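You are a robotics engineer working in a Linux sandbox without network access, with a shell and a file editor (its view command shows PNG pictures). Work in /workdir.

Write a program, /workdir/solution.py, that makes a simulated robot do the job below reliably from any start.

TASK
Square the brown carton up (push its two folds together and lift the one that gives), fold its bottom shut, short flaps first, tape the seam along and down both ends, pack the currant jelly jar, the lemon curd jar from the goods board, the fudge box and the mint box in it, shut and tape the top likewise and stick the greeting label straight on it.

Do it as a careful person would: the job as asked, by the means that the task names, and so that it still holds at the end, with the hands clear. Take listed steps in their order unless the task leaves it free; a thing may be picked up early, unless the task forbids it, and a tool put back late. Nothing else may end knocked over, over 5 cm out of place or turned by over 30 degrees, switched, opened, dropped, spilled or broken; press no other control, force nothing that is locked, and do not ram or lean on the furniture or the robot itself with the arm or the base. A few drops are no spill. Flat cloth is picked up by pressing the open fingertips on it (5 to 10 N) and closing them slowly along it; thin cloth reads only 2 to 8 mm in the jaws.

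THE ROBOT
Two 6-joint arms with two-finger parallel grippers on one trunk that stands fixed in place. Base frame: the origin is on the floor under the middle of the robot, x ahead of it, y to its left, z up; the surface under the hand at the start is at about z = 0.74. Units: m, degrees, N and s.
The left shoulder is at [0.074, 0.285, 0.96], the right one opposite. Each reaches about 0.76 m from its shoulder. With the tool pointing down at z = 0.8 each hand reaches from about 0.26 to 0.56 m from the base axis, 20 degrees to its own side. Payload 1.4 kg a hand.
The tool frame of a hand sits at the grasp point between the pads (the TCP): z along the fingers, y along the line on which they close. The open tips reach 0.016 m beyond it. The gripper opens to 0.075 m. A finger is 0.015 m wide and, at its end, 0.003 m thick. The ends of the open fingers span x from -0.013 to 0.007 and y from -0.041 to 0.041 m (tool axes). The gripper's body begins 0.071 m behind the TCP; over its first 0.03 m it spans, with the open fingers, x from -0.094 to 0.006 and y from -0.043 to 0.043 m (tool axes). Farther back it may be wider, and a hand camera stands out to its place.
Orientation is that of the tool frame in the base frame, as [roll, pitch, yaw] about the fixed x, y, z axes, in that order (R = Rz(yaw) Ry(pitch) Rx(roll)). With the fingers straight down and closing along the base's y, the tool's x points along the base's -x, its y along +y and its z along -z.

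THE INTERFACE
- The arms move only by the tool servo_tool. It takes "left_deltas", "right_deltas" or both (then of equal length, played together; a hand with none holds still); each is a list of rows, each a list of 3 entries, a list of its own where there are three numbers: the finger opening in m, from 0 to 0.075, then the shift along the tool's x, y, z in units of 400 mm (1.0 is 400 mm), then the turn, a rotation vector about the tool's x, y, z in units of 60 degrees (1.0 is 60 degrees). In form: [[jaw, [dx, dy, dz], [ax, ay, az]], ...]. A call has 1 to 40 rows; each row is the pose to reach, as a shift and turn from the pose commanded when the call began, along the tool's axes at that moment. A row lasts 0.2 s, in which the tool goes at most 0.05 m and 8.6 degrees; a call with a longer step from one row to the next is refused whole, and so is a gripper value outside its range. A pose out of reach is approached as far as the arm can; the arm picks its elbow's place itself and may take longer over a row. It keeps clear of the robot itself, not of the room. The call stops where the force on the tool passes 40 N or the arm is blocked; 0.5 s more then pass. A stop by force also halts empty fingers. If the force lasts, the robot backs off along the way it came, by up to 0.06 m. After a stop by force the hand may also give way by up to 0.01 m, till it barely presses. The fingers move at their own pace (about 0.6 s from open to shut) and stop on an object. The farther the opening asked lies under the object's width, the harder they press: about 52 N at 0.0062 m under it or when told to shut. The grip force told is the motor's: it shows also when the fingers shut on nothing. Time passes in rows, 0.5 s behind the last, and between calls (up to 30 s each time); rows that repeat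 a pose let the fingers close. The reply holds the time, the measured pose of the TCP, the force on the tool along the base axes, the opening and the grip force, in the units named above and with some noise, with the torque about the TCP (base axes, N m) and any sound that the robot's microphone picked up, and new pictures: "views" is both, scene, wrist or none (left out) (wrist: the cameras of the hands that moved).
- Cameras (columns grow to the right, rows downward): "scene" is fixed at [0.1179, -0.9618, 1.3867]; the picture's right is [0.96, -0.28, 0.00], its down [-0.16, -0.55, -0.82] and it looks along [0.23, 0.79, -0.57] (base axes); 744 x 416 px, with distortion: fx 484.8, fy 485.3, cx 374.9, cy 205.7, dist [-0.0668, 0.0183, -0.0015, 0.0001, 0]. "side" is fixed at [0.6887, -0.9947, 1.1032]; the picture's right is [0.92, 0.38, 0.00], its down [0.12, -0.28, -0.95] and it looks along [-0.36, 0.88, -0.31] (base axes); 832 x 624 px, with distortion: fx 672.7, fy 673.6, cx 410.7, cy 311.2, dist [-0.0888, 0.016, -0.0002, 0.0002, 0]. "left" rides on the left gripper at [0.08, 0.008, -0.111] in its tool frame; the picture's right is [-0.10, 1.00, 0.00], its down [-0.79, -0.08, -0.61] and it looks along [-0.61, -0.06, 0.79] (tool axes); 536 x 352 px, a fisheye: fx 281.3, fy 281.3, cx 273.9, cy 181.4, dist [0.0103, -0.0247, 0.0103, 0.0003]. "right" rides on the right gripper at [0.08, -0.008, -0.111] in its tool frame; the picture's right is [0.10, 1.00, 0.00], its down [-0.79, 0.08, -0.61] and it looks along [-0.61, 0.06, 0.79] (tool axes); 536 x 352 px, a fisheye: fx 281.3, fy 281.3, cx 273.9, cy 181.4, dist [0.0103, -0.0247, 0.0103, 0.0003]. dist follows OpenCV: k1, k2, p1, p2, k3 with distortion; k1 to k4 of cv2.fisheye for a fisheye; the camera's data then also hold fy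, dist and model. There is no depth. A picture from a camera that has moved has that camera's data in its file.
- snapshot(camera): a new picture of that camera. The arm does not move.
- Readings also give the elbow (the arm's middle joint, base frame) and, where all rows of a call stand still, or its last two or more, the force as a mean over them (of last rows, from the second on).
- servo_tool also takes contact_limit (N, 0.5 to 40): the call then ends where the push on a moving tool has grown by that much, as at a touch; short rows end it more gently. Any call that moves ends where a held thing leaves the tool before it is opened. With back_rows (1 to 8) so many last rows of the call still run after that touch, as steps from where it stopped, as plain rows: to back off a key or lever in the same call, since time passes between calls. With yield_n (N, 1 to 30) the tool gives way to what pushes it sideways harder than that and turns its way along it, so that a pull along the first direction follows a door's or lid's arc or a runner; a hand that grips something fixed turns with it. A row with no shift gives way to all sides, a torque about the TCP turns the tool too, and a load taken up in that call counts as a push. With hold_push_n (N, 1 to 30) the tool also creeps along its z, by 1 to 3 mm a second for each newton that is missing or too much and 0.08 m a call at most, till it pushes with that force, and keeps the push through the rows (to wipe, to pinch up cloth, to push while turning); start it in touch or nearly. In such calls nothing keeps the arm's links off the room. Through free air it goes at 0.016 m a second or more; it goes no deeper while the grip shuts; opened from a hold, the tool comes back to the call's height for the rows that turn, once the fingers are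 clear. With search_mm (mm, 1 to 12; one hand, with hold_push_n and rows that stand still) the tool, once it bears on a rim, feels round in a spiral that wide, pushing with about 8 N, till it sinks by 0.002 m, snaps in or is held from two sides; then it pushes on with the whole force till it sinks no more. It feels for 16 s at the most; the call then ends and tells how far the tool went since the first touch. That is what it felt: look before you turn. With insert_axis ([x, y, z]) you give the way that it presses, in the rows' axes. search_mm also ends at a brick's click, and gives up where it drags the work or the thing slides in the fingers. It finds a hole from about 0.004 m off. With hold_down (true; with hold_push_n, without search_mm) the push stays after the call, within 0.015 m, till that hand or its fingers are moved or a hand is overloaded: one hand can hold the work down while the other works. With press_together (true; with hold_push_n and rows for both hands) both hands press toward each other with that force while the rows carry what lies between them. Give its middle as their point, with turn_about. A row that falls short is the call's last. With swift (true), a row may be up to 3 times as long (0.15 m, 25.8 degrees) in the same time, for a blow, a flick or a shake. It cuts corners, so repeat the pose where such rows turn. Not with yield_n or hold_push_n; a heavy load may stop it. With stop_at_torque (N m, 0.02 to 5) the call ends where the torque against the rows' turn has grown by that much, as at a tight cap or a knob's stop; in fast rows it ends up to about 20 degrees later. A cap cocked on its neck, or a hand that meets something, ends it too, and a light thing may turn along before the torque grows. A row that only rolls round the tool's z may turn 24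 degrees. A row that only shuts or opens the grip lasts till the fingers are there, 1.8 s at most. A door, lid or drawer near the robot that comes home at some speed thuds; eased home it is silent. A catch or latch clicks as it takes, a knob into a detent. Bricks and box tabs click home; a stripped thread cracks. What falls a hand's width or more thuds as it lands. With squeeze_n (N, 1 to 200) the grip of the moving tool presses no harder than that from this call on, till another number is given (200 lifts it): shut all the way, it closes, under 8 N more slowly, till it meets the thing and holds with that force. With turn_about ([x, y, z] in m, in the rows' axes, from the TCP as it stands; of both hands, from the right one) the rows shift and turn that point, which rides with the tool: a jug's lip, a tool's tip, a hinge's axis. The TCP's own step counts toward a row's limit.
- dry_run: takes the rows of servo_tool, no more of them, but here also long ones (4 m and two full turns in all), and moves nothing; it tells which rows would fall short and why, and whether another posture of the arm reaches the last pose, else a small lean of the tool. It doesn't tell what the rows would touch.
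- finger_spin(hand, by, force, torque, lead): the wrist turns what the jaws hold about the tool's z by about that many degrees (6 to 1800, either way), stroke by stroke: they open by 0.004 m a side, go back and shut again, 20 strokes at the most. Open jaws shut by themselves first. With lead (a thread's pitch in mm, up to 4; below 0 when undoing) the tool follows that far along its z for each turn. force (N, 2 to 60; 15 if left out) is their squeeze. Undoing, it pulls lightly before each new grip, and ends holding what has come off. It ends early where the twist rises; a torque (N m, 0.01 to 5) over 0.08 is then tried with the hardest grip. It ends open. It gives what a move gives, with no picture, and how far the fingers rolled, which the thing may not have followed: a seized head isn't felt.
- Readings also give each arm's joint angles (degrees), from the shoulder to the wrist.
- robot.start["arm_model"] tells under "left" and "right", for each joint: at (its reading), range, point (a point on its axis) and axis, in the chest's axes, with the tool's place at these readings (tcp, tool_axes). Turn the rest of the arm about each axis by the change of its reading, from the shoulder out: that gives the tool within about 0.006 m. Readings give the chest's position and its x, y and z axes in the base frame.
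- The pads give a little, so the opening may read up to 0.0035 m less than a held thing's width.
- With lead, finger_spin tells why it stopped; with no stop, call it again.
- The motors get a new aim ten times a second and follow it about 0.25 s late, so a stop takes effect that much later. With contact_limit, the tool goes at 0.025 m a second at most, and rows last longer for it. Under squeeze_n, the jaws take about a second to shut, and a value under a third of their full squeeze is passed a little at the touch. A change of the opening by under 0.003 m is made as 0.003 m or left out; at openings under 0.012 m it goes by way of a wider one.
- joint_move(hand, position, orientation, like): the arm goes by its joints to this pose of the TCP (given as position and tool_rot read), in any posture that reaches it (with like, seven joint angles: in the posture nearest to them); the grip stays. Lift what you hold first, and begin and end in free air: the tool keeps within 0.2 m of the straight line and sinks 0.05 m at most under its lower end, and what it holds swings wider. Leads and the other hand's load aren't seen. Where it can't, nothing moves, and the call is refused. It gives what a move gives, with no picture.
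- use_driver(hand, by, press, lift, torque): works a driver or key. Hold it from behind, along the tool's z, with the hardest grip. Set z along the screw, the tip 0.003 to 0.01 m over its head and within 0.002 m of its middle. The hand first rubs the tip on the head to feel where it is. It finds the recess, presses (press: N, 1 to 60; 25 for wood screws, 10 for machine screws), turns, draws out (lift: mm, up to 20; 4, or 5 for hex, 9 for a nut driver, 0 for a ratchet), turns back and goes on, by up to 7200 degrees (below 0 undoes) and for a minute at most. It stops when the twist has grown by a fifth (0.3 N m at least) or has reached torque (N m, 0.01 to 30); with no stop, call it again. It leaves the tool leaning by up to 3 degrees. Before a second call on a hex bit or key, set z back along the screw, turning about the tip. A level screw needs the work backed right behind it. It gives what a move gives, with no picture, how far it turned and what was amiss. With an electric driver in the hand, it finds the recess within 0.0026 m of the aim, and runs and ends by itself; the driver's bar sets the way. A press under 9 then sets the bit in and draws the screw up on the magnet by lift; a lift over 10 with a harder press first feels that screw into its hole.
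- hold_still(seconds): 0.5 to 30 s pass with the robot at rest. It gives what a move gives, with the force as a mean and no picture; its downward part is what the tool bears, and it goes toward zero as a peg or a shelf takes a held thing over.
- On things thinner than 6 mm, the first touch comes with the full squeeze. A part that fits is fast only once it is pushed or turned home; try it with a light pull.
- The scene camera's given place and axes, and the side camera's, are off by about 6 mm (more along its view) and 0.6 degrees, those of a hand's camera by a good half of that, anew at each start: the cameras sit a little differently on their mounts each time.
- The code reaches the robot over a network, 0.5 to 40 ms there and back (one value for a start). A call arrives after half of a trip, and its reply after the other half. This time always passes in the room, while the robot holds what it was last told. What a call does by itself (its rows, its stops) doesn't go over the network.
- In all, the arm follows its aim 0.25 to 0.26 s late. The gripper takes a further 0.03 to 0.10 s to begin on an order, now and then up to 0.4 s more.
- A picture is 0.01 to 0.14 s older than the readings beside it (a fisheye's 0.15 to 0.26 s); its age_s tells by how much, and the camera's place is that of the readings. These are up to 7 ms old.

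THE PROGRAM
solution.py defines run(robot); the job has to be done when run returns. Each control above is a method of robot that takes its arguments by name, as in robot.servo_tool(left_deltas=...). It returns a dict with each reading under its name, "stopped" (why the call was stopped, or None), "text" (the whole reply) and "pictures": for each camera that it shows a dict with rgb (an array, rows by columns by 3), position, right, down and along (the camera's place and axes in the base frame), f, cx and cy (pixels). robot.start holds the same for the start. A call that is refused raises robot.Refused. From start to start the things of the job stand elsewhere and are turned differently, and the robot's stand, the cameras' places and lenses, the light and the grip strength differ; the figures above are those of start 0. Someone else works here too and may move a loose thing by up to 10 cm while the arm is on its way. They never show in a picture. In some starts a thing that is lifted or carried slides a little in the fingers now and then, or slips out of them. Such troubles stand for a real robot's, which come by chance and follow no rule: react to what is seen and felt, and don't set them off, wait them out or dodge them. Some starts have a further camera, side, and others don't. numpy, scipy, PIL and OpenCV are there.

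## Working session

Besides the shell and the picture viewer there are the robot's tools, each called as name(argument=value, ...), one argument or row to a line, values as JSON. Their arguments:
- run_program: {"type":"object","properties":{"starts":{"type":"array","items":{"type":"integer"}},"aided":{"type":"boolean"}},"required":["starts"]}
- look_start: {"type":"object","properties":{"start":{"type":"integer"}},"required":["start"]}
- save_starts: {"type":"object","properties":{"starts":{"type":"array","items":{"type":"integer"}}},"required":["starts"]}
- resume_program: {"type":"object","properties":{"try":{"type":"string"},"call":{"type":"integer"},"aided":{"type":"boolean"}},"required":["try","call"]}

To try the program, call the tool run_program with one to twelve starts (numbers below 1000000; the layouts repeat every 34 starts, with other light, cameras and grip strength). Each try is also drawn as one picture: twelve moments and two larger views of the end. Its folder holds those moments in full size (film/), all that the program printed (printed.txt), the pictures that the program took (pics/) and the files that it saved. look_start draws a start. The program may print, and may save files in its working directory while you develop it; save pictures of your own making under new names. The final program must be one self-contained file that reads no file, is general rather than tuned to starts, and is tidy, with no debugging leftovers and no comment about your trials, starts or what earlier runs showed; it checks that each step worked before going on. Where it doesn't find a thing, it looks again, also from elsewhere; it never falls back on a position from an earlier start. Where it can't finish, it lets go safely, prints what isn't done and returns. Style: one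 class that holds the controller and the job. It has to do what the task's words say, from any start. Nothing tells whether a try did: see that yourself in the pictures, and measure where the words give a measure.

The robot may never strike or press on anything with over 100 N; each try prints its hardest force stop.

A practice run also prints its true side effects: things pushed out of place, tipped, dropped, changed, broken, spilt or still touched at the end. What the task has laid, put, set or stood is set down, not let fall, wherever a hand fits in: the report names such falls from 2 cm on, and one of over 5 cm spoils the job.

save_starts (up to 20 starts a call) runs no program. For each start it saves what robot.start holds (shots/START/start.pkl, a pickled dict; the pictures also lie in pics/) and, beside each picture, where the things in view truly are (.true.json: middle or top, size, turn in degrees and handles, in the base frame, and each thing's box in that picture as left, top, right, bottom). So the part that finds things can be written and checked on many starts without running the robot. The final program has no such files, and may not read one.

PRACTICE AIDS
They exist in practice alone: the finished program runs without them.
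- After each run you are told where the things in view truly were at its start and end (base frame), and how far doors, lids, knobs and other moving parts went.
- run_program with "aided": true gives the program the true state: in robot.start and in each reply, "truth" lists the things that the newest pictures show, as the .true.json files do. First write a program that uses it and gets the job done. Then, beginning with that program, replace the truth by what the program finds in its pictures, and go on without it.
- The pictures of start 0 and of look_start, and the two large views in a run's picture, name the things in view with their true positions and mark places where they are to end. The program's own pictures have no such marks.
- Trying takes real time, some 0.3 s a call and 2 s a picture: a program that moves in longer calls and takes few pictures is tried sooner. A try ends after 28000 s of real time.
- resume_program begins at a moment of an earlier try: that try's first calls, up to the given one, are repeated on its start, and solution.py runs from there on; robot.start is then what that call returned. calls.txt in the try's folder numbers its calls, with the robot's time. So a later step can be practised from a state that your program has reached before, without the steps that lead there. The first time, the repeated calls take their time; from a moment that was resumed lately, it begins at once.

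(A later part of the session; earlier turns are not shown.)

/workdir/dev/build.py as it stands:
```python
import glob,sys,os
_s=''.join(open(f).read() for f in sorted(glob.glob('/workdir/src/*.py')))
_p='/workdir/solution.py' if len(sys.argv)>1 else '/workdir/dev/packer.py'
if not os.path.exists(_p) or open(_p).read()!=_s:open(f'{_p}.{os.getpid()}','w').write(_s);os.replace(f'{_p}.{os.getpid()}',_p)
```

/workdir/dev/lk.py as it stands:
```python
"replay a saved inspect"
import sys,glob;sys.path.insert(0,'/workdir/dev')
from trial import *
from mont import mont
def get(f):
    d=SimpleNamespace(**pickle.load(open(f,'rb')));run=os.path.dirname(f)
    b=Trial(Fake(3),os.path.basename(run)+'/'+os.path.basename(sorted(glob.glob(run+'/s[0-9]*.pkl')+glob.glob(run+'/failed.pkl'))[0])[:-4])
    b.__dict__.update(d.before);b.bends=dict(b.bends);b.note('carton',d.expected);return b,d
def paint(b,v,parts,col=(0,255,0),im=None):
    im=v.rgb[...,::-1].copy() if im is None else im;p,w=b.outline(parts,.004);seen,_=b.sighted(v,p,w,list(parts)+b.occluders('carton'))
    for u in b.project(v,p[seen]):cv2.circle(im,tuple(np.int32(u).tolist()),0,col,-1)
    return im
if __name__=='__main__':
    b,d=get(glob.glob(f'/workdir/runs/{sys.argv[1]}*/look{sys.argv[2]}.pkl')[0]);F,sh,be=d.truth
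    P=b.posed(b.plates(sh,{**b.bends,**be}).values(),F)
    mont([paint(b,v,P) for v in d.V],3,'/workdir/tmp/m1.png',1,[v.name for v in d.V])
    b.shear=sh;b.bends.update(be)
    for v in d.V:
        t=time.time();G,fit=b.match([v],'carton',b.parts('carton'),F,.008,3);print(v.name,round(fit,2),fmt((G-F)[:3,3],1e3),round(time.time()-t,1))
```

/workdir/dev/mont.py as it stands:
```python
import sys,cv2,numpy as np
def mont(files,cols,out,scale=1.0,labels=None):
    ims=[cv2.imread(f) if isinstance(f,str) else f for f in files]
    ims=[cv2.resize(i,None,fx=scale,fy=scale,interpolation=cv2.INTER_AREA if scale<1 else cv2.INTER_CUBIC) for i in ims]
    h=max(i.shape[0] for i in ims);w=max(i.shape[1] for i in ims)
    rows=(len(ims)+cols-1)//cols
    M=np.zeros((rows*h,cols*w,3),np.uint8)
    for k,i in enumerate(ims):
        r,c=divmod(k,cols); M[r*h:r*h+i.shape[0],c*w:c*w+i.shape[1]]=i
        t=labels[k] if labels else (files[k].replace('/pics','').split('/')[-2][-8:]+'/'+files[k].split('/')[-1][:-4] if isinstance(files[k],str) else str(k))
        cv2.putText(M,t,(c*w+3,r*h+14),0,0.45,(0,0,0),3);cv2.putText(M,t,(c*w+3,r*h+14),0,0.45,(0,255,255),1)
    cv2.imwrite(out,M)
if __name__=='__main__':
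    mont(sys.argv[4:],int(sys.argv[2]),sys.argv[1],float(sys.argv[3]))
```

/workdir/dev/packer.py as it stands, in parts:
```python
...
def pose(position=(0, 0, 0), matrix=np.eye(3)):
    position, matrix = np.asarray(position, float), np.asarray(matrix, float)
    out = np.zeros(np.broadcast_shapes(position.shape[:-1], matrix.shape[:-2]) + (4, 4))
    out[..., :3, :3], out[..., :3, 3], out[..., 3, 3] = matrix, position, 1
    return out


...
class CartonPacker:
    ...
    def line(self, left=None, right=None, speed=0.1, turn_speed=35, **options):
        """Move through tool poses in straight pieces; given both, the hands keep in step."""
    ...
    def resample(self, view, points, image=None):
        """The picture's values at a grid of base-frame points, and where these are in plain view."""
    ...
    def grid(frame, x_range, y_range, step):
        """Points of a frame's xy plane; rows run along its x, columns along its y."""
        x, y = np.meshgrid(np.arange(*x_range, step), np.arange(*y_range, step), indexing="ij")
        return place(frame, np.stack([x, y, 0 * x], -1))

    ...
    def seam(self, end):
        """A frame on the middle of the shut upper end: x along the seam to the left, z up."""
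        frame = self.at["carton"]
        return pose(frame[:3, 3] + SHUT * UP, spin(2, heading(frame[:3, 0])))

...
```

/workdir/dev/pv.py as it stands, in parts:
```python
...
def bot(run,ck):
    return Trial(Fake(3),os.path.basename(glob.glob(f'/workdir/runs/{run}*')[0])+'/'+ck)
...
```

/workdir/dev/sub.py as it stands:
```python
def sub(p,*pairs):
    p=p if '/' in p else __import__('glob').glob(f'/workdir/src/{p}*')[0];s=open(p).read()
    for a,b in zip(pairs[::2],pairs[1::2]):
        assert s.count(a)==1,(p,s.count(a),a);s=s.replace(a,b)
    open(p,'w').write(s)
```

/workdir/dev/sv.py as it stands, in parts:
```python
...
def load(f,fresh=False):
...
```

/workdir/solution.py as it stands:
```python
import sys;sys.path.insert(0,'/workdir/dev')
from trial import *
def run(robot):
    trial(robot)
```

View /workdir/tmp/m1.png

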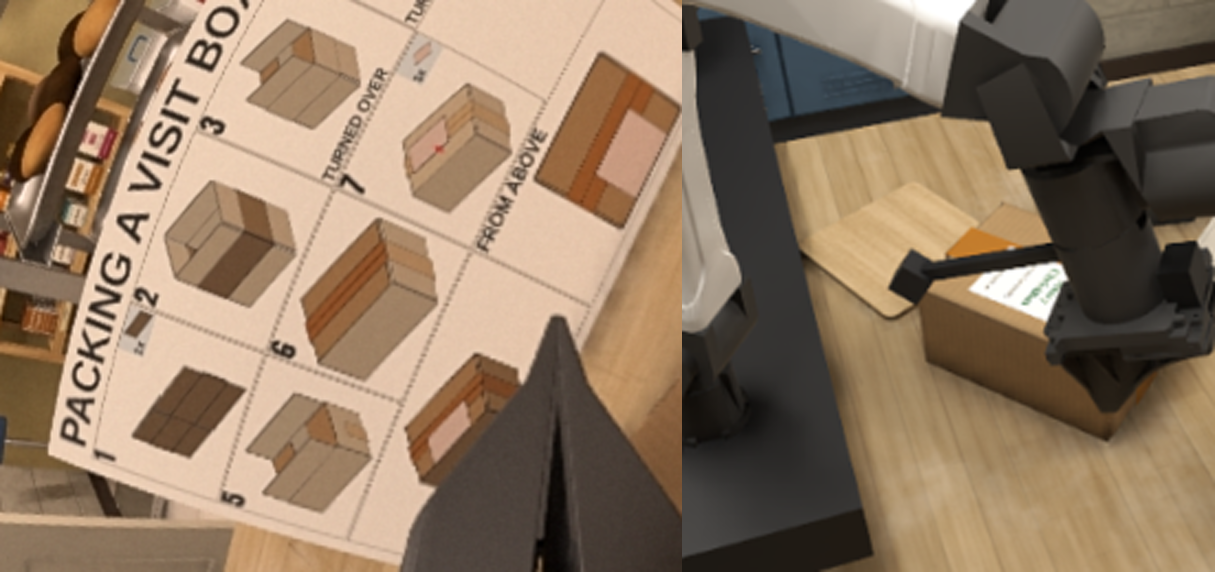

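```bash
cd /workdir; grep -nE "CK|TROUBLE|\(2\)|\(1\)" runs/081_start34/log.txt | cut -c1-170 | sed -n '8,60p'; ls runs/081_start34/pics | grep png | tr '\n' ' '
```

```text
91:[109] 264s fold(2) [386 -236 867] 128 err [2 1 1] [0 -0 -1] shear 2/3 fit 0.83 bl79/78
103:[123] 310s fold(2) [384 -232 867] 128 err [4 1 1] [0 -0 -0] shear 2/3 fit 0.72 bl79/78 br81/79
118:[140] 357s fold(2) [383 -233 867] 127 err [2 1 1] [0 -0 -1] shear 2/3 fit 0.79 bl84/89 br84/84 bf44/45
131:[155] 402s fold(2) [385 -233 867] 127 err [3 0 1] [0 -0 0] shear 2/2 fit 0.52 bl84/88 br84/88 bf44/40 bb42/45
132:[155] 402s real 653 cpu 88 CK s3
197:[215] 534s TROUBLE taping its bottom Unfinished('the tape on the bottom is not whole') ['<lambda>:2184', 'tape:1906', 'lay_tape:1889']
198:[215] 534s real 857 cpu 91 CK trouble215
212:[232] 573s recover(2) [389 -235 867] 129 err [3 0 1] [0 -0 -0] shear 2/2 fit 0.55 bl90/90 br90/90 bf90/90 bb90/90
258:[274] 683s tape(2) [392 -234 867] 130 err [4 1 1] [0 -0 0] shear 2/2 fit 0.62 bl90/90 br90/90 bf90/90 bb90/90
259:[274] 683s real 1091 cpu 102 CK s4
270:[286] 710s shove(2) [395 -234 867] 119 err [4 1 1] [0 -0 0] shear 2/2 fit 0.57 bl90/90 br90/90 bf90/90 bb90/90
283:[302] 746s turn_over(2) [429 -217 818] 119 err [3 1 -0] [0 -0 -0] shear 2/2 fit 0.65 
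296:[318] 784s turn_over(2) [455 -205 793] 116 err [3 0 0] [-0 -0 -0] shear 2/2 fit 0.56 
307:[332] 820s shove(2) [392 -236 793] 112 err [3 1 0] [-0 0 0] shear 2/2 fit 0.56 
308:[332] 820s real 1273 cpu 124 CK s5
317:[344] 856s lower_in(1) [390 -235 793] 112 err [2 2 0] [-0 0 0] shear 2/2 fit 0.55 
329:[357] 877s pack(2) [391 -235 793] 111 err [3 2 0] [-0 0 0] shear 2/2 fit 0.65 
330:[357] 877s real 1349 cpu 128 CK s6
344:[371] 906s lower_in(1) [391 -235 793] 112 err [2 2 1] [-0 0 0] shear 2/2 fit 0.58 
356:[383] 928s pack(2) [392 -236 793] 111 err [3 1 0] [-0 0 -0] shear 2/2 fit 0.66 
357:[383] 928s real 1419 cpu 135 CK s7
366:[392] 953s lower_in(1) [390 -235 793] 112 err [1 3 1] [-0 0 1] shear 2/2 fit 0.49 
379:[407] 983s pack(2) [391 -236 793] 111 err [3 1 1] [-0 -0 -0] shear 2/2 fit 0.65 
380:[407] 983s real 1496 cpu 140 CK s8
389:[416] 1006s lower_in(1) [390 -234 793] 112 err [1 3 1] [-0 -0 1] shear 2/2 fit 0.49 
406:[429] 1032s pack(2) [391 -236 793] 111 err [3 1 1] [-0 0 -0] shear 2/2 fit 0.71 
407:[429] 1032s real 1561 cpu 144 CK s9
419:[443] 1077s fold(2) [391 -236 793] 111 err [3 1 0] [-0 0 -0] shear 2/2 fit 0.74 tl63/64
431:[457] 1124s fold(2) [391 -236 793] 112 err [3 1 0] [0 -0 0] shear 2/2 fit 0.94 tl63/64 tr80/78
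446:[475] 1173s fold(2) [391 -237 793] 111 err [3 0 1] [-0 -0 -0] shear 2/2 fit 0.83 tl84/84 tr84/88 tb41/41
459:[490] 1218s fold(2) [392 -236 793] 111 err [2 1 1] [0 -0 -0] shear 2/1 fit 0.59 tl84/87 tr84/87 tf45/44 tb41/40
460:[490] 1218s real 1923 cpu 156 CK s10
471:[503] 1251s shove(2) [391 -215 793] 130 err [2 2 0] [-0 0 -0] shear 2/1 fit 0.69 tl84/87 tr84/87 tf45/44 tb41/40
527:[549] 1358s TROUBLE taping its top Unfinished('the tape on the top is not whole') ['<lambda>:2188', 'tape:1906', 'lay_tape:1889']
528:[549] 1358s real 2270 cpu 160 CK trouble549
542:[565] 1393s recover(2) [391 -215 793] 130 err [3 2 1] [0 -0 0] shear 2/1 fit 0.58 tl90/90 tr90/90 tf90/90 tb90/90
588:[607] 1500s tape(2) [391 -215 793] 130 err [2 2 1] [0 -0 -0] shear 2/1 fit 0.50 tl90/90 tr90/90 tf90/90 tb90/90
589:[607] 1500s real 2571 cpu 169 CK s11
619:[637] 1560s real 2684 cpu 171 CK s12
633:[650] 1580s real 2716 cpu 171 CK s13
636:[652] 1584s real 2721 cpu 171 CK s14
000_left.png 000_right.png 000_scene.png 000_side.png 005_left.png 006_right.png 008_left.png 009_right.png 012_left.png 013_right.png 015_left.png 016_right.png 019_left.png 020_right.png 023_left.png 024_right.png 026_left.png 027_right.png 030_left.png 031_right.png 033_left.png 034_right.png 047_left.png 050_right.png 061_left.png 064_right.png 076_left.png 077_right.png 097_left.png 099_right.png 114_left.png 116_right.png 131_left.png 133_right.png 148_left.png 150_right.png 167_left.png 169_right.png 184_left.png 186_right.png 191_right.png 201_right.png 267_left.png 269_right.png 273_right.png 312_left.png 315_right.png 325_left.png 327_right.png 342_left.png 344_right.png 359_left.png 361_right.png 374_left.png 376_right.png 381_right.png 389_left.png 398_right.png 400_left.png 402_right.png 406_right.png 408_right.png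 410_right.png 417_left.png 425_right.png 427_left.png 429_right.png 432_right.png 439_left.png 450_right.png 452_left.png 454_right.png 457_right.png 464_left.png 473_right.png 475_left.png 477_right.png 490_left.png 492_right.png 504_left.png 506_right.png 523_left.png 525_right.png 539_left.png 541_right.png 552_left.png 555_right.png 558_right.png 617_left.png 619_right.png 622_right.png 660_left.png 662_right.png 665_left.png 693_right.png 695_right.png 706_right.png 
```

```bash
cd /workdir; P=runs/081_start34/pics; python3 dev/mont.py tmp/m1.png 3 0.8 $P/267_left.png $P/269_right.png $P/312_left.png $P/315_right.png $P/617_left.png $P/619_right.png $P/660_left.png $P/662_right.png $P/693_right.png
```

```text
(no output)
```

View /workdir/tmp/m1.png

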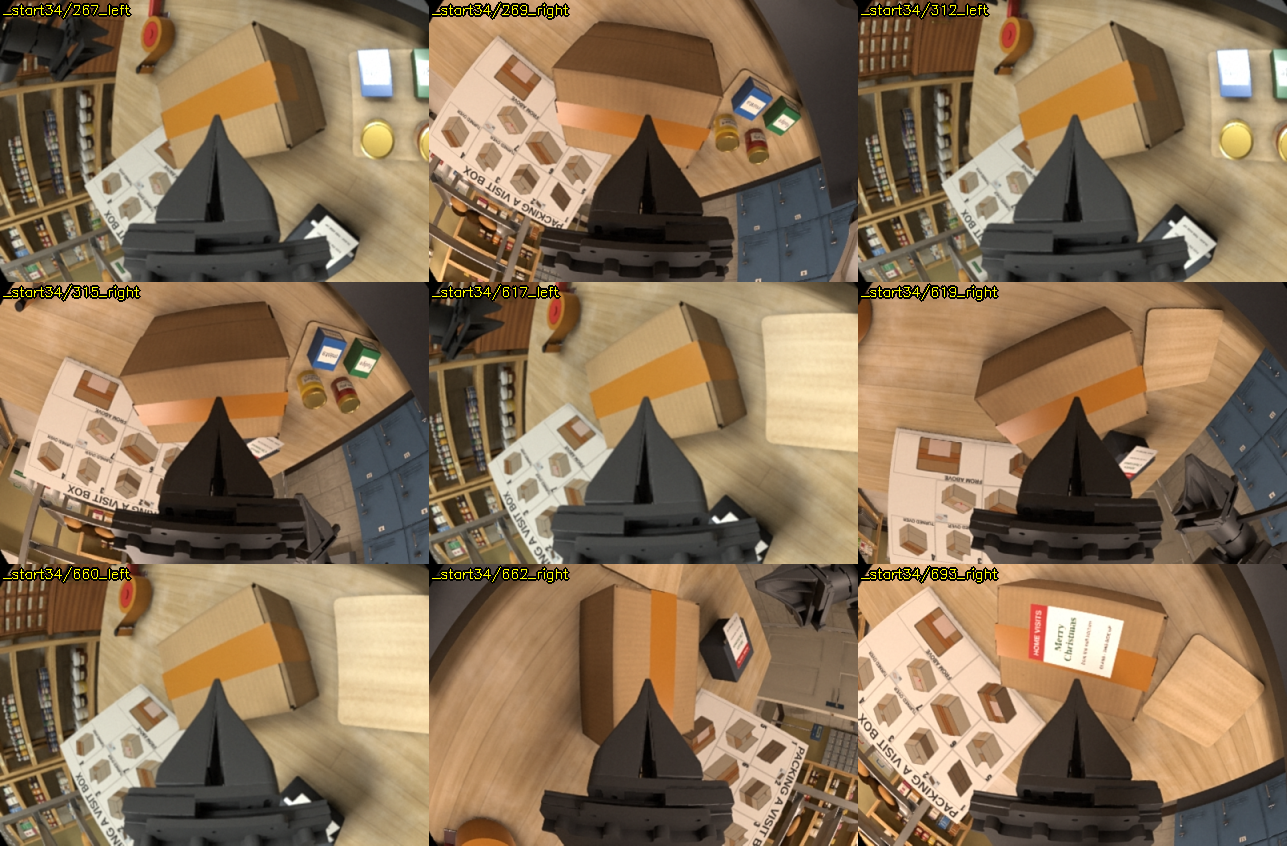

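```bash
cd /workdir; cat src/30_cam.py | sed -n 1,92p; cat dev/pv.py; sed -n 1,40p src/50_fit.py
```

```text
    # ------------------------------------------------------------------ cameras

    def view(self, name, picture):
        """A picture with its lens and its true pose as far as that is known."""
        axes = np.array([picture["right"], picture["down"], picture["along"]]).T
        given = pose(picture["position"], Rotation.from_matrix(axes).as_matrix())
        view = SimpleNamespace(
            name=name, rgb=picture["rgb"], mask=None, fields={}, fisheye=picture.get("model") == "fisheye",
            focal=np.array([picture["f"], picture.get("fy", picture["f"])]),
            centre=np.array([picture["cx"], picture["cy"]]), lens=np.array(picture.get("dist", [0] * 5), float),
            read={h: self.joints(h) - self.offset[h] for h in HANDS}, jaw={h: self.width(h) for h in HANDS})
        if name in HANDS:
            self.mount.setdefault(name, inverse(self.read_pose(name)) @ given)
        else:
            self.fixed.setdefault(name, given)
        return self.located(view)

    def located(self, view):
        name = view.name
        if name in HANDS:
            view.frame = self.forward(name, view.read[name] + self.offset[name]) @ self.mount[name]
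        else:
            view.frame = self.fixed[name]
        return view

    def snap(self, name):
        return self.view(name, self.robot.snapshot(camera=name)["pictures"][name])

    @staticmethod
    def project(view, points):
        """Pixels of base-frame points."""
        p = (np.asarray(points, float) - view.frame[:3, 3]) @ view.frame[:3, :3]
        k = view.lens
        if view.fisheye:
            r = np.hypot(p[..., 0], p[..., 1]) + 1e-12
            t = np.minimum(np.arctan2(r, p[..., 2]), 1.5)
            xy = p[..., :2] * (t * np.polyval([k[3], k[2], k[1], k[0], 1], t * t) / r)[..., None]
        else:
            x, y = np.moveaxis(p[..., :2] / np.maximum(p[..., 2:], 1e-3), -1, 0)
            r2 = np.minimum(x * x + y * y, 2)
            gain = np.polyval([k[4], k[1], k[0], 1], r2)
            xy = np.stack([x * gain + 2 * k[2] * x * y + k[3] * (r2 + 2 * x * x),
                           y * gain + k[2] * (r2 + 2 * y * y) + 2 * k[3] * x * y], -1)
        return xy * view.focal + view.centre

    @staticmethod
    def rays(view, pixels):
        """Base-frame directions of pixels."""
        matrix = np.array([[view.focal[0], 0, view.centre[0]], [0, view.focal[1], view.centre[1]], [0, 0, 1]])
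        undistort = cv2.fisheye.undistortPoints if view.fisheye else cv2.undistortPoints
        xy = undistort(np.asarray(pixels, float).reshape(-1, 1, 2), matrix, view.lens).reshape(-1, 2)
        return unit(np.c_[xy, np.ones(len(xy))]) @ view.frame[:3, :3].T

    def on_level(self, view, pixels, z):
        """Where the rays of pixels meet the level z."""
        rays = self.rays(view, pixels)
        return view.frame[:3, 3] + rays * ((z - view.frame[2, 3]) / np.minimum(rays[:, 2], -1e-3))[:, None]

    def unhidden(self, view):
        """Mask of the pixels that show neither the robot's arms nor the lens's dark corners."""
        mask = np.ones(view.rgb.shape[:2], np.uint8)
        for hand in HANDS:
            load, self.load[hand] = self.load[hand], None
            centres, radii = self.arm_balls(hand, view.read[hand] + self.offset[hand], view.jaw[hand])
            self.load[hand] = load
            away = centres - view.frame[:3, 3]
            far = np.linalg.norm(away, axis=1)
            seen = (away @ view.frame[:3, 2] > 0.25 * far) & (far > 0.075)
            grow = 0.004 if hand == view.name else 0.012
            for (u, v), r in zip(self.project(view, centres[seen]), (1.25 * radii[seen] + grow) / far[seen]):
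                cv2.circle(mask, (int(u), int(v)), int(r * view.focal[0]), 0, -1)
        if view.fisheye:
            v, u = np.indices(mask.shape)
            mask[np.hypot(u - view.centre[0], v - view.centre[1]) > 1.03 * view.focal[0]] = 0
        return mask

    def resample(self, view, points, image=None):
        """The picture's values at a grid of base-frame points, and where these are in plain view."""
        if view.mask is None:
            view.mask = self.unhidden(view)
        uv = self.project(view, points).astype(np.float32)
        ahead = (points - view.frame[:3, 3]) @ view.frame[:3, 2] > 0.01
        values = cv2.remap(view.rgb if image is None else image, uv[..., 0], uv[..., 1], cv2.INTER_LINEAR,
                           borderMode=cv2.BORDER_REPLICATE)
        return values, (cv2.remap(view.mask, uv[..., 0], uv[..., 1], cv2.INTER_NEAREST) > 0) & ahead

    @staticmethod
    def grid(frame, x_range, y_range, step):
        """Points of a frame's xy plane; rows run along its x, columns along its y."""
        x, y = np.meshgrid(np.arange(*x_range, step), np.arange(*y_range, step), indexing="ij")
        return place(frame, np.stack([x, y, 0 * x], -1))

"calibrated views from a run's saved pictures"
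import sys,glob,json;sys.path.insert(0,'/workdir/dev')
from lk import *
def bot(run,ck):
    return Trial(Fake(3),os.path.basename(glob.glob(f'/workdir/runs/{run}*')[0])+'/'+ck)
def pview(b,run,n,jaw=.075):
    d=glob.glob(f'/workdir/runs/{run}*')[0];f=glob.glob(f'{d}/pics/{n:03d}_*.png')[0];h=f[:-4].split('_')[-1];j=json.load(open(f[:-3]+'json'))
    st=pickle.load(open(f"/workdir/shots/{d.split('start')[-1]}/start.pkl",'rb'));p0=st['pictures'][h]
    G=lambda p:pose(p['position'],Rotation.from_matrix(np.array([p['right'],p['down'],p['along']]).T).as_matrix())
    m0=inverse(pose(st[h+'_position'],Rotation.from_euler('xyz',st[h+'_tool_rot'],degrees=True).as_matrix()))@G(p0)
    T=G(j)@inverse(m0);b.reply=dict(b.reply);b.reply[h+'_position']=T[:3,3];b.reply[h+'_tool_rot']=Rotation.from_matrix(T[:3,:3]).as_euler('xyz',degrees=True);b.reply[h+'_width']=jaw
    return b.view(h,{**p0,**{k:j[k] for k in('position','right','down','along')},'rgb':cv2.imread(f)[...,::-1].copy()})

    # ------------------------------------------------------------------ matching shapes to pictures

    @staticmethod
    def tones(rgb):
        """Redness, blueness and lightness of colours, on a log scale."""
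        return np.log(rgb.astype(np.float32) + 10) @ np.float32([[1, 0, 0], [-1, -1, 1], [0, 1, 0]])

    def slopes(self, rgb):
        """Colour gradients as complex numbers (down the rows + i along them), in units of the picture's grain."""
        tones = cv2.GaussianBlur(self.tones(rgb) * np.float32([1.5, 1.5, 1]), (0, 0), 0.9)
        slopes = cv2.Sobel(tones, -1, 0, 1) + np.complex64(1j) * cv2.Sobel(tones, -1, 1, 0)
        return slopes / (2 * np.median(np.linalg.norm(slopes[::3, ::3], axis=-1)) + 0.004)

    @staticmethod
    def edge_field(slopes, floor=1.0):
        """Strength and doubled direction of the edges, much the same for faint and for strong ones."""
        field = (slopes ** 2).sum(-1) / (cv2.GaussianBlur((np.abs(slopes) ** 2).sum(-1), (0, 0), 2.5) + floor)
        field = np.dstack([field.real, field.imag]).astype(np.float32)
        return field - cv2.GaussianBlur(field, (0, 0), 8)

    @staticmethod
    def outline(parts, spacing=0.006):
        """Points and directions along the edges of boxes and the upper rims of round parts."""
        points, ways = [], []
        for part in parts:
            half = part.half
            if part.rounding:
                axes = spin(2, np.linspace(0, 360, int(9 * half[0] / spacing) + 6, endpoint=False))
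                lines = [(axes @ (half * [1, 0, 1]), axes[..., 1])]
            else:
                lines = []
                for axis, signs in itertools.product(np.flatnonzero(half > 0.005), [(1, 1), (1, -1), (-1, 1), (-1, -1)]):
                    count, way = int(2 * half[axis] / spacing), np.eye(3)[axis]
                    along = ((np.arange(count) + 0.5) * 2 / count - 1)[:, None] * way
                    if axis or signs[1] not in part.seamless:
                        lines.append((half * (np.insert(signs, axis, 0) + along), np.tile(way, (count, 1))))
            points += [place(part.frame, line) for line, _ in lines]
            ways += [way @ part.frame[:3, :3].T for _, way in lines]
        return np.vstack(points), np.vstack(ways)
```

```bash
cd /workdir/dev; cat > t_tail.py <<'E'
from pv import *
b=bot('081_start34','s4');ims=[]
for n,end in((232,'bottom'),(274,'bottom'),(565,'top'),(607,'top')):
    d=pickle.load(open(f'/workdir/runs/081_start34/look{n}.pkl','rb'));b.at['carton']=d['got'];S=b.seam(end)
    v=d['V'][0]
    W=S@pose([.1088,0,0],np.array([[0,0,-1],[0,1,0],[1,0,0]]).T)
    g=b.grid(W,(-.01,.11),(-.08,.08),.0004);im=np.ascontiguousarray(b.resample(v,g)[0][...,::-1]);im=(255*(im/255.)**.7).astype('uint8')
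    for k in range(0,11):cv2.line(im,(0,int((k*.01+.01)/.0004)),(15,int((k*.01+.01)/.0004)),(255,255,255),1)
    ims.append(im)
cv2.imwrite('/workdir/tmp/m1.png',np.vstack([np.hstack(ims[:2]),np.hstack(ims[2:])]))
E
OMP_NUM_THREADS=1 python3 t_tail.py
```

```text
(no output)
```

View /workdir/tmp/m1.png

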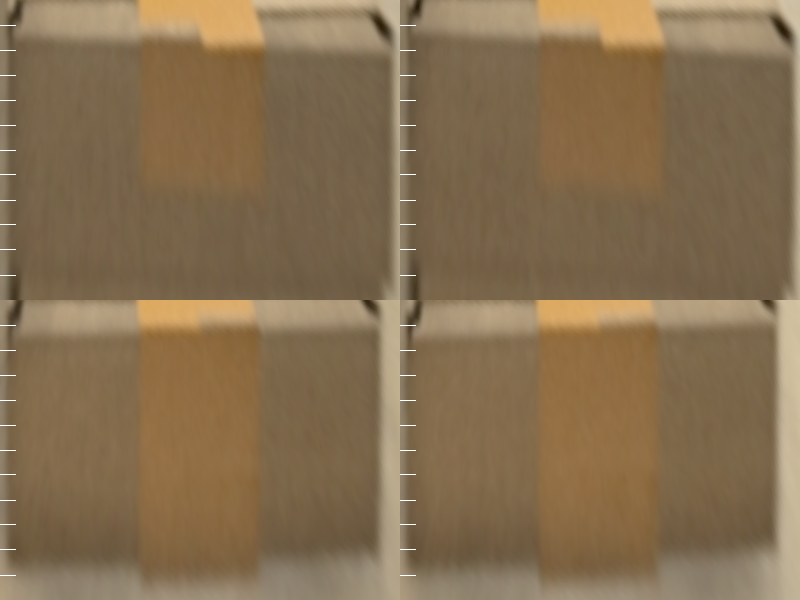

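```bash
cd /workdir; cat src/80_pack.py src/78_turn.py; cat dev/balls.py dev/lk.py; sed -n 389,406p runs/081_start34/log.txt | cut -c1-200
```

```text
    # ------------------------------------------------------------------ packing

    def plan_taking(self, name, hand, frames, pitch=0, costs=0.0):
        """A hand's best grip from above on one of the goods, at the best of some frames."""
        jar, along = name.endswith("jar"), SLOTS[name][-1] * (hand == "right")
        grips = (pose(matrix=spin(2, np.arange(0, 360, 15 if jar else 180)))
                 @ pose([0, -along, 0.059 if jar else 0.044], spin(2, 90) @ attitude(0, pitch)))
        tools = (np.array(frames)[:, None] @ grips).reshape(-1, 4, 4)
        best, worth = self.choose(hand, np.stack([backed(tools, 0.06), tools, shifted(tools, 0.03 * UP)], 1),
                                  np.repeat(costs + np.zeros(len(frames)), len(grips)), 0.008, jaw=OPEN,
                                  ignore=[name, "goods board"], other=False)
        return SimpleNamespace(hand=hand, frame=frames[best // len(grips)], grip=grips[best % len(grips)], worth=worth)

    def plan_packing(self, name):
        """The right hand takes the thing upright if it can; else the left hand moves it to where it can."""
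        plan = self.plan_taking(name, "right", [self.at[name]])
        if plan.worth > -0.002:
            return plan
        x, y, yaw = options(np.arange(max(self.edge + 0.045, 0.26), 0.53, 0.015), np.arange(-0.26, 0.13, 0.015),
                            [0] if name.endswith("jar") else [70, 95, 120])
        spots = np.c_[x, y, 0 * x + TABLE]
        board = self.distance(spots + 0.004 * UP, block(self.at["goods board"], [0.18, 0.18, 1]))
        spots[:, 2] += BOARD * (board < 0)
        room = np.minimum(self.room((spots + 0.03 * UP)[:, None], (name, "goods board")) - 0.035, np.abs(board) + 0.012 * (board < 0))
        costs = 0.3 * np.maximum(np.hypot(x - 0.06, y + 0.3) - 0.43, 0) + np.maximum(0.045 - room, 0) - 0.01 * y
        order = np.argsort(costs)[:80]
        spots = pose(spots[order], spin(2, yaw[order]))
        costs = costs[order] - [max(self.plan_taking(name, "right", [spot]).worth, -0.05) for spot in spots]
        plans = []
        for pitch in (10, 0, 20, 30, 40):
            take, put = self.plan_taking(name, "left", [self.at[name]], pitch), self.plan_taking(name, "left", spots, pitch, costs)
            plans.append(SimpleNamespace(hand="left", grip=take.grip, frame=put.frame @ put.grip @ inverse(take.grip),
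                                         worth=min(take.worth, put.worth, self.plan_taking(name, "right", [put.frame]).worth)))
        return max(plans, key=lambda plan: plan.worth)

    def plan_slot(self, name):
        """The right hand's poses over the carton and down in it; the wrist turns from the slot only as its joints need."""
        x, y, yaw, lean, _ = SLOTS[name]
        carton, turns = self.at["carton"], np.arange(-24, 25, 3)
        tool = carton @ pose([x, y, 0], spin(2, yaw + 180) @ spin(0, -lean) @ DOWN)
        foot = place(tool @ self.load["right"].frame, lattice([-0.025, 0.025], [0], [0]))
        tool = shifted(tool, (TABLE + 2 * CARD - foot[:, 2].min()) * UP)
        low = tool @ pose(-WRIST_TO_TCP) @ pose(matrix=spin(2, turns)) @ pose(WRIST_TO_TCP)
        tilt = rotation(-0.22 * unit(np.cross(UP, carton[:3, 3] - self.base["right"])))
        high = pose(low[:, :3, 3] + 0.4 * (carton - low)[:, :3, 3] * [1, 1, 0] + 0.192 * UP, tilt @ aim(-UP, low[:, :3, 0]))
        best, worth = self.choose("right", np.stack([high, shifted(low, 0.09 * UP), low], 1), 0.0004 * np.abs(turns), 0.01,
                                  jaw=0.06, ignore=("carton",) + self.packed, other=False)
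        return SimpleNamespace(high=high[best], low=low[best], worth=worth)

    def lower_in(self, name):
        """Set what the right hand bears down in its slot, once the carton is seen to be still in place."""
        slot, carton, width = self.plan_slot(name), self.at["carton"], self.width("right")
        over = shifted(slot.low, 0.09 * UP)
        self.make_way("right", slot.high)
        self.go("right", slot.high, speed=0.18)
        self.inspect(carton)
        if np.abs(self.at["carton"] - carton)[:2, 3].max() > 0.015:
            raise Unfinished("the carton has been moved")
        self.note("carton", carton)
        self.make_way("right", np.array([over, slot.low]))
        self.line(right=over, speed=0.08)
        self.settle("right")
        self.line(right=shifted(slot.low, 0.012 * UP), speed=0.05)
        self.line(right=shifted(slot.low, -0.003 * UP), speed=0.02, hold=1)
        if self.miss("right")[2] > 0.017:
            self.line(right=[over, slot.high], speed=0.06)
            raise Unfinished(f"the {name} does not go down into the carton")
        frame = slot.low @ self.load["right"].frame
        self.load["right"] = None
        self.grip("right", 0, 2)
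        self.grip("right", width + 0.008)
        self.packed += (name,)
        self.line(right=[over, shifted(slot.high, -0.02 * UP)], speed=0.08)
        self.note(name, pose(np.r_[frame[:2, 3], TABLE + 2 * CARD], spin(2, heading(frame[:3, 0]))))

    def pack(self, name):
        """Put one of the goods into the carton and see that it stands there."""
        jar = name.endswith("jar")
        width, height = (0.053, 0.072) if jar else (0.05, 0.042)
        balls = np.c_[lattice([0], [0] if jar else [-0.01, 0.01], [0.025, height - 0.022]), [0.028] * (4 - 2 * jar)]
        for attempt in range(5):
            if name in self.packed:
                return
            self.bring("top", 0.03, 7)
            plan = self.reach_for(name, lambda: self.feasible(self.plan_packing(name), f"reach the {name}"), OPEN, 0.06)
            hand, tool = plan.hand, self.at[name] @ plan.grip
            if not self.grasp(hand, tool, width, 25, 0.06):
                continue
            self.take(name, hand, inverse(plan.grip), 0.22 if jar else 0.07, balls, (0, 0, height / 2))
            self.line(**{hand: shifted(tool, 0.03 * UP)}, speed=0.08)
            if hand == "left":
                self.put_down(hand, plan.frame, OPEN)
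                continue
            self.lower_in(name)
            self.locate(name, "right", 80)
            return self.inspect(self.at["carton"])
        raise Unfinished(f"the {name} cannot be packed")

    # ------------------------------------------------------------------ moving the taped carton

    def plan_pinch(self, middles, alongs, half=0.11):
        """Fingertip poses on two opposite walls, leaning enough to grip, that follow a way of the point between them."""
        plan = SimpleNamespace(worth=np.inf, tools={}, middles=middles, alongs=alongs)
        turn, roll, lean = options(np.arange(-90, 91, 7.5), [1, -1], np.radians([48, 53]))
        bulk = block(pose(np.mean(middles, 0), aim(UP, alongs[len(alongs) // 2])), [2 * half - 0.004, 0.3, 0.26])
        for hand in HANDS:
            inward = SIDE[hand] * np.array(alongs)
            down = spin(0, turn) @ -UP
            axes = aim(np.outer(np.cos(lean), EX) + np.sin(lean)[:, None] * down, roll[:, None] * np.cross(down, EX))
            tools = tip_at(middles - half * inward, aim(UP, inward) @ axes[:, None])
            tools = np.concatenate([shifted(tools[:, :1], -0.018 * inward[0]), tools, shifted(tools[:, -1:], -0.018 * inward[-1])], 1)
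            best, worth = self.choose(hand, tools, 0.00002 * np.abs(turn) + 0.02 * lean, 0.01, jaw=0, skip=FINGERTIPS,
                                      ignore=("carton",) + self.packed, other=False, extra=[bulk])
            plan.tools[hand], plan.worth = tools[best], min(plan.worth, worth)
        return plan

    def pinch(self, plan):
        """Press a fingertip on each of two walls and move the carton by them."""
        tools, middles, alongs = self.feasible(plan, "hold the carton by its walls").tools, plan.middles, plan.alongs
        self.make_way("left", tools["left"])
        for hand in HANDS:
            self.go(hand, tools[hand][0], 0)
        self.settle(*HANDS)
        self.line(*(tools[h][1] for h in HANDS), speed=0.02)
        self.lean(**{h: 7 * SIDE[h] * alongs[0] for h in HANDS})
        for k in range(1, len(middles)):
            lift = 0.5 * UP * (middles[k][2] > middles[k - 1][2] - 0.001)
            friction = {h: 0.3 * len(self.packed) * unit((tools[h][k + 1] - tools[h][k])[:3, 3] + 1e-9) for h in HANDS}
            self.line(*(tools[h][k + 1] for h in HANDS), speed=0.04,
                      push={h: 7 * SIDE[h] * alongs[k] + lift + friction[h] for h in HANDS})
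        self.lean(left=0 * UP, right=0 * UP)
        self.line(*(tools[h][-1] for h in HANDS), speed=0.04)

    def shove(self, target):
        """Slide the standing carton toward a frame, turning it by 30 degrees at most."""
        frame = self.at["carton"]
        turn = np.clip(wrap(heading(target[:3, 0]) - heading(frame[:3, 0]), 180), -30, 30)
        goal = pose(np.r_[target[:2, 3], frame[2, 3]], spin(2, turn) @ frame[:3, :3])
        plans = []
        for share, (axis, half) in itertools.product((1, 0.7, 0.4), ((0, 0.11), (1, 0.08))):
            if abs(frame[2, axis]) < 0.2:
                way = np.array([blend(frame, goal, t * share) for t in (0, 0.5, 1)])
                along = unit(way[:, :3, axis] * np.sign(frame[1, axis]) * [1, 1, 0])
                plan = self.plan_pinch(way[:, :3, 3] - 0.02 * abs(frame[2, 2]) * UP, along, half)
                plans.append((min(plan.worth, 0.002) + 0.015 * share - 0.001 * axis, plan, way[-1]))
        _, plan, goal = max(plans, key=lambda entry: entry[0])
        self.pinch(plan)
        self.inspect(goal)

    @staticmethod
    def tipped(frame, quarters):
        """The frame of the carton with a shut bottom after quarter turns about its seam."""
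        axes = frame[:3, :3] @ spin(0, 90 * quarters)
        return pose(np.r_[frame[:2, 3], TABLE + (0.127, WIDTH / 2 + CARD, SHUT)[round(axes[2, 2]) + 1]], axes)

    def turn_over(self):
        """Stand the carton on its bottom: lifted by its ends off the middle, it tips over one edge and then the next."""
        for attempt in range(7):
            frame, home = self.at["carton"], self.work_places("top")[0][0]
            if frame[2, 2] > 0.9:
                return self.bring("top")
            along = unit(frame[:3, 0] * np.sign(frame[1, 0]) * [1, 1, 0])
            if frame[2, 2] < -0.9:
                onward, pivot, edge, carry = np.cross(along, UP), (-0.052, -0.008), (0.0785, -0.127), 0.08
            else:
                onward, pivot, edge, carry = -frame[:3, 2], (-0.038, -0.022), (SHUT, -0.0785), 0.045
            arm = np.subtract(edge, pivot)
            start = frame[:3, 3] + pivot[0] * onward + pivot[1] * UP
            high, low = TABLE + np.hypot(*arm) + 0.01, TABLE + arm[0]
            way = [(0, start[2]), ((carry - 0.05) / 2, high), (carry - 0.05, high), (carry, (high + low) / 2), (carry, low - 0.002)]
            plan = self.plan_pinch(np.array([np.r_[start[:2] + ahead * onward[:2], z] for ahead, z in way]), [along] * len(way))
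            if plan.worth < 0.003 or np.linalg.norm((frame - home)[:2, 3]) > 0.08:
                self.shove(pose(home[:3, 3], spin(2, 112)))
                continue
            self.pinch(plan)
            quarter = round(np.cross(UP, onward) @ frame[:3, 0])
            frame = shifted(frame, (carry + pivot[0] - pivot[1]) * onward)
            self.inspect(self.tipped(frame, quarter), otherwise=[self.tipped(frame, k * quarter) for k in (0, 2, 3)])
        raise Unfinished("the carton does not turn over")
import sys;sys.path.insert(0,'/workdir/dev')
from paper import *
ims=[]
for n,c in ((5,'scene'),(0,'side'),(18,'scene'),(30,'scene'),(27,'side'),(21,'side')):
    b=X(Dry(n))
    if c not in b.reply['pictures']:continue
    v=b.view(c,b.reply['pictures'][c]);S=1.5;im=cv2.resize(v.rgb[...,::-1],None,fx=S,fy=S,interpolation=cv2.INTER_CUBIC)
    for h in HANDS:
        C,R=b.arm_balls(h,b.joints(h));k=R>.025
        for p,r in zip(C[k],R[k]):
            d=(p-v.frame[:3,3])@v.frame[:3,2]
            if d>.1:cv2.circle(im,tuple(np.int32(b.project(v,p)*S).tolist()),int(r/d*v.focal[0]*S),(0,255,0) if h=='left' else (0,0,255),1)
    cv2.imwrite(f'/workdir/tmp/b{len(ims)}.png',im);ims.append(1)
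"replay a saved inspect"
import sys,glob;sys.path.insert(0,'/workdir/dev')
from trial import *
from mont import mont
def get(f):
    d=SimpleNamespace(**pickle.load(open(f,'rb')));run=os.path.dirname(f)
    b=Trial(Fake(3),os.path.basename(run)+'/'+os.path.basename(sorted(glob.glob(run+'/s[0-9]*.pkl')+glob.glob(run+'/failed.pkl'))[0])[:-4])
    b.__dict__.update(d.before);b.bends=dict(b.bends);b.note('carton',d.expected);return b,d
def paint(b,v,parts,col=(0,255,0),im=None):
    im=v.rgb[...,::-1].copy() if im is None else im;p,w=b.outline(parts,.004);seen,_=b.sighted(v,p,w,list(parts)+b.occluders('carton'))
    for u in b.project(v,p[seen]):cv2.circle(im,tuple(np.int32(u).tolist()),0,col,-1)
    return im
if __name__=='__main__':
    b,d=get(glob.glob(f'/workdir/runs/{sys.argv[1]}*/look{sys.argv[2]}.pkl')[0]);F,sh,be=d.truth
    P=b.posed(b.plates(sh,{**b.bends,**be}).values(),F)
    mont([paint(b,v,P) for v in d.V],3,'/workdir/tmp/m1.png',1,[v.name for v in d.V])
    b.shear=sh;b.bends.update(be)
    for v in d.V:
        t=time.time();G,fit=b.match([v],'carton',b.parts('carton'),F,.008,3);print(v.name,round(fit,2),fmt((G-F)[:3,3],1e3),round(time.time()-t,1))
[416] 1006s lower_in(1) [390 -234 793] 112 err [1 3 1] [-0 -0 1] shear 2/2 fit 0.49 
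[417] 1011s rest:643 l[364 443 970] e[1 0 -2] o7/1 r0 w0.0 
[418] 1013s lower_in:2062 r[342 -182 871] e[-0 0 0] o0/0 r0 w49.7 
[419] 1015s lower_in:2064 r[343 -182 793] e[1 0 -0] o4/1 r0 w49.7 
   [420] None ['the right forearm leant on something, up to 4 N']
[420] 1017s lower_in:2065 r[349 -180 783] e[7 2 5] o13/2 r2 w49.7 
   [421] None ['the right forearm leant on something, up to 4 N']
[421] 1018s lower_in:2071 r[350 -181 783] e[8 2 5] o14/2 r2 w49.7 
   [422] None ['the right forearm leant on something, up to 5 N']
[422] 1019s lower_in:2072 r[349 -181 784] e[7 2 5] o13/2 r2 w57.7 
   [423] None ['the right forearm leant on something, up to 4 N']
[423] 1022s lower_in:2074 r[367 -202 952] e[0 1 -1] o2/1 r0 w57.7 
[424] 1025s lookout:1148 r[365 -201 887] e[1 1 0] o1/0 r0 w9.4 
[425] 1025s confirm mint box 1 fit 1.19 moved[8 1] err[1 0] -0
[425] 1025s found mint box [345 -190] err [1 0] 0
[426] 1029s lookout:1148 l[321 -100 928] e[-1 0 -1] o4/1 r0 w0.0 
[428] 1032s lookout:1148 r[287 -281 950] e[2 0 -1] o2/1 r1 w0.0 
[429] 1032s pack(2) [391 -236 793] 111 err [3 1 1] [-0 0 -0] shear 2/2 fit 0.71 
```

```bash
cd /workdir; python3 - <<'E'
import sys;sys.path.insert(0,'/workdir/dev')
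from sub import sub
sub('10_','''        arm += [(elbow + (wrist - elbow) * t, 0.05) for t in (0, 0.25, 0.5, 0.75)]
''','''        crook = elbow + 0.057 * (wrist - elbow) + 0.231 * np.cross(wrist - elbow, turns[..., 2, :])
        arm += [(elbow, 0.047)] + [(crook + (wrist - crook) * t, 0.041) for t in (0, 0.17, 0.34, 0.51, 0.68, 0.85)]
''')
E
python3 dev/build.py; cd dev; OMP_NUM_THREADS=1 python3 balls.py; python3 mont.py ../tmp/m1.png 2 0.6 ../tmp/b0.png ../tmp/b1.png ../tmp/b2.png ../tmp/b4.png
```

```text
(no output)
```

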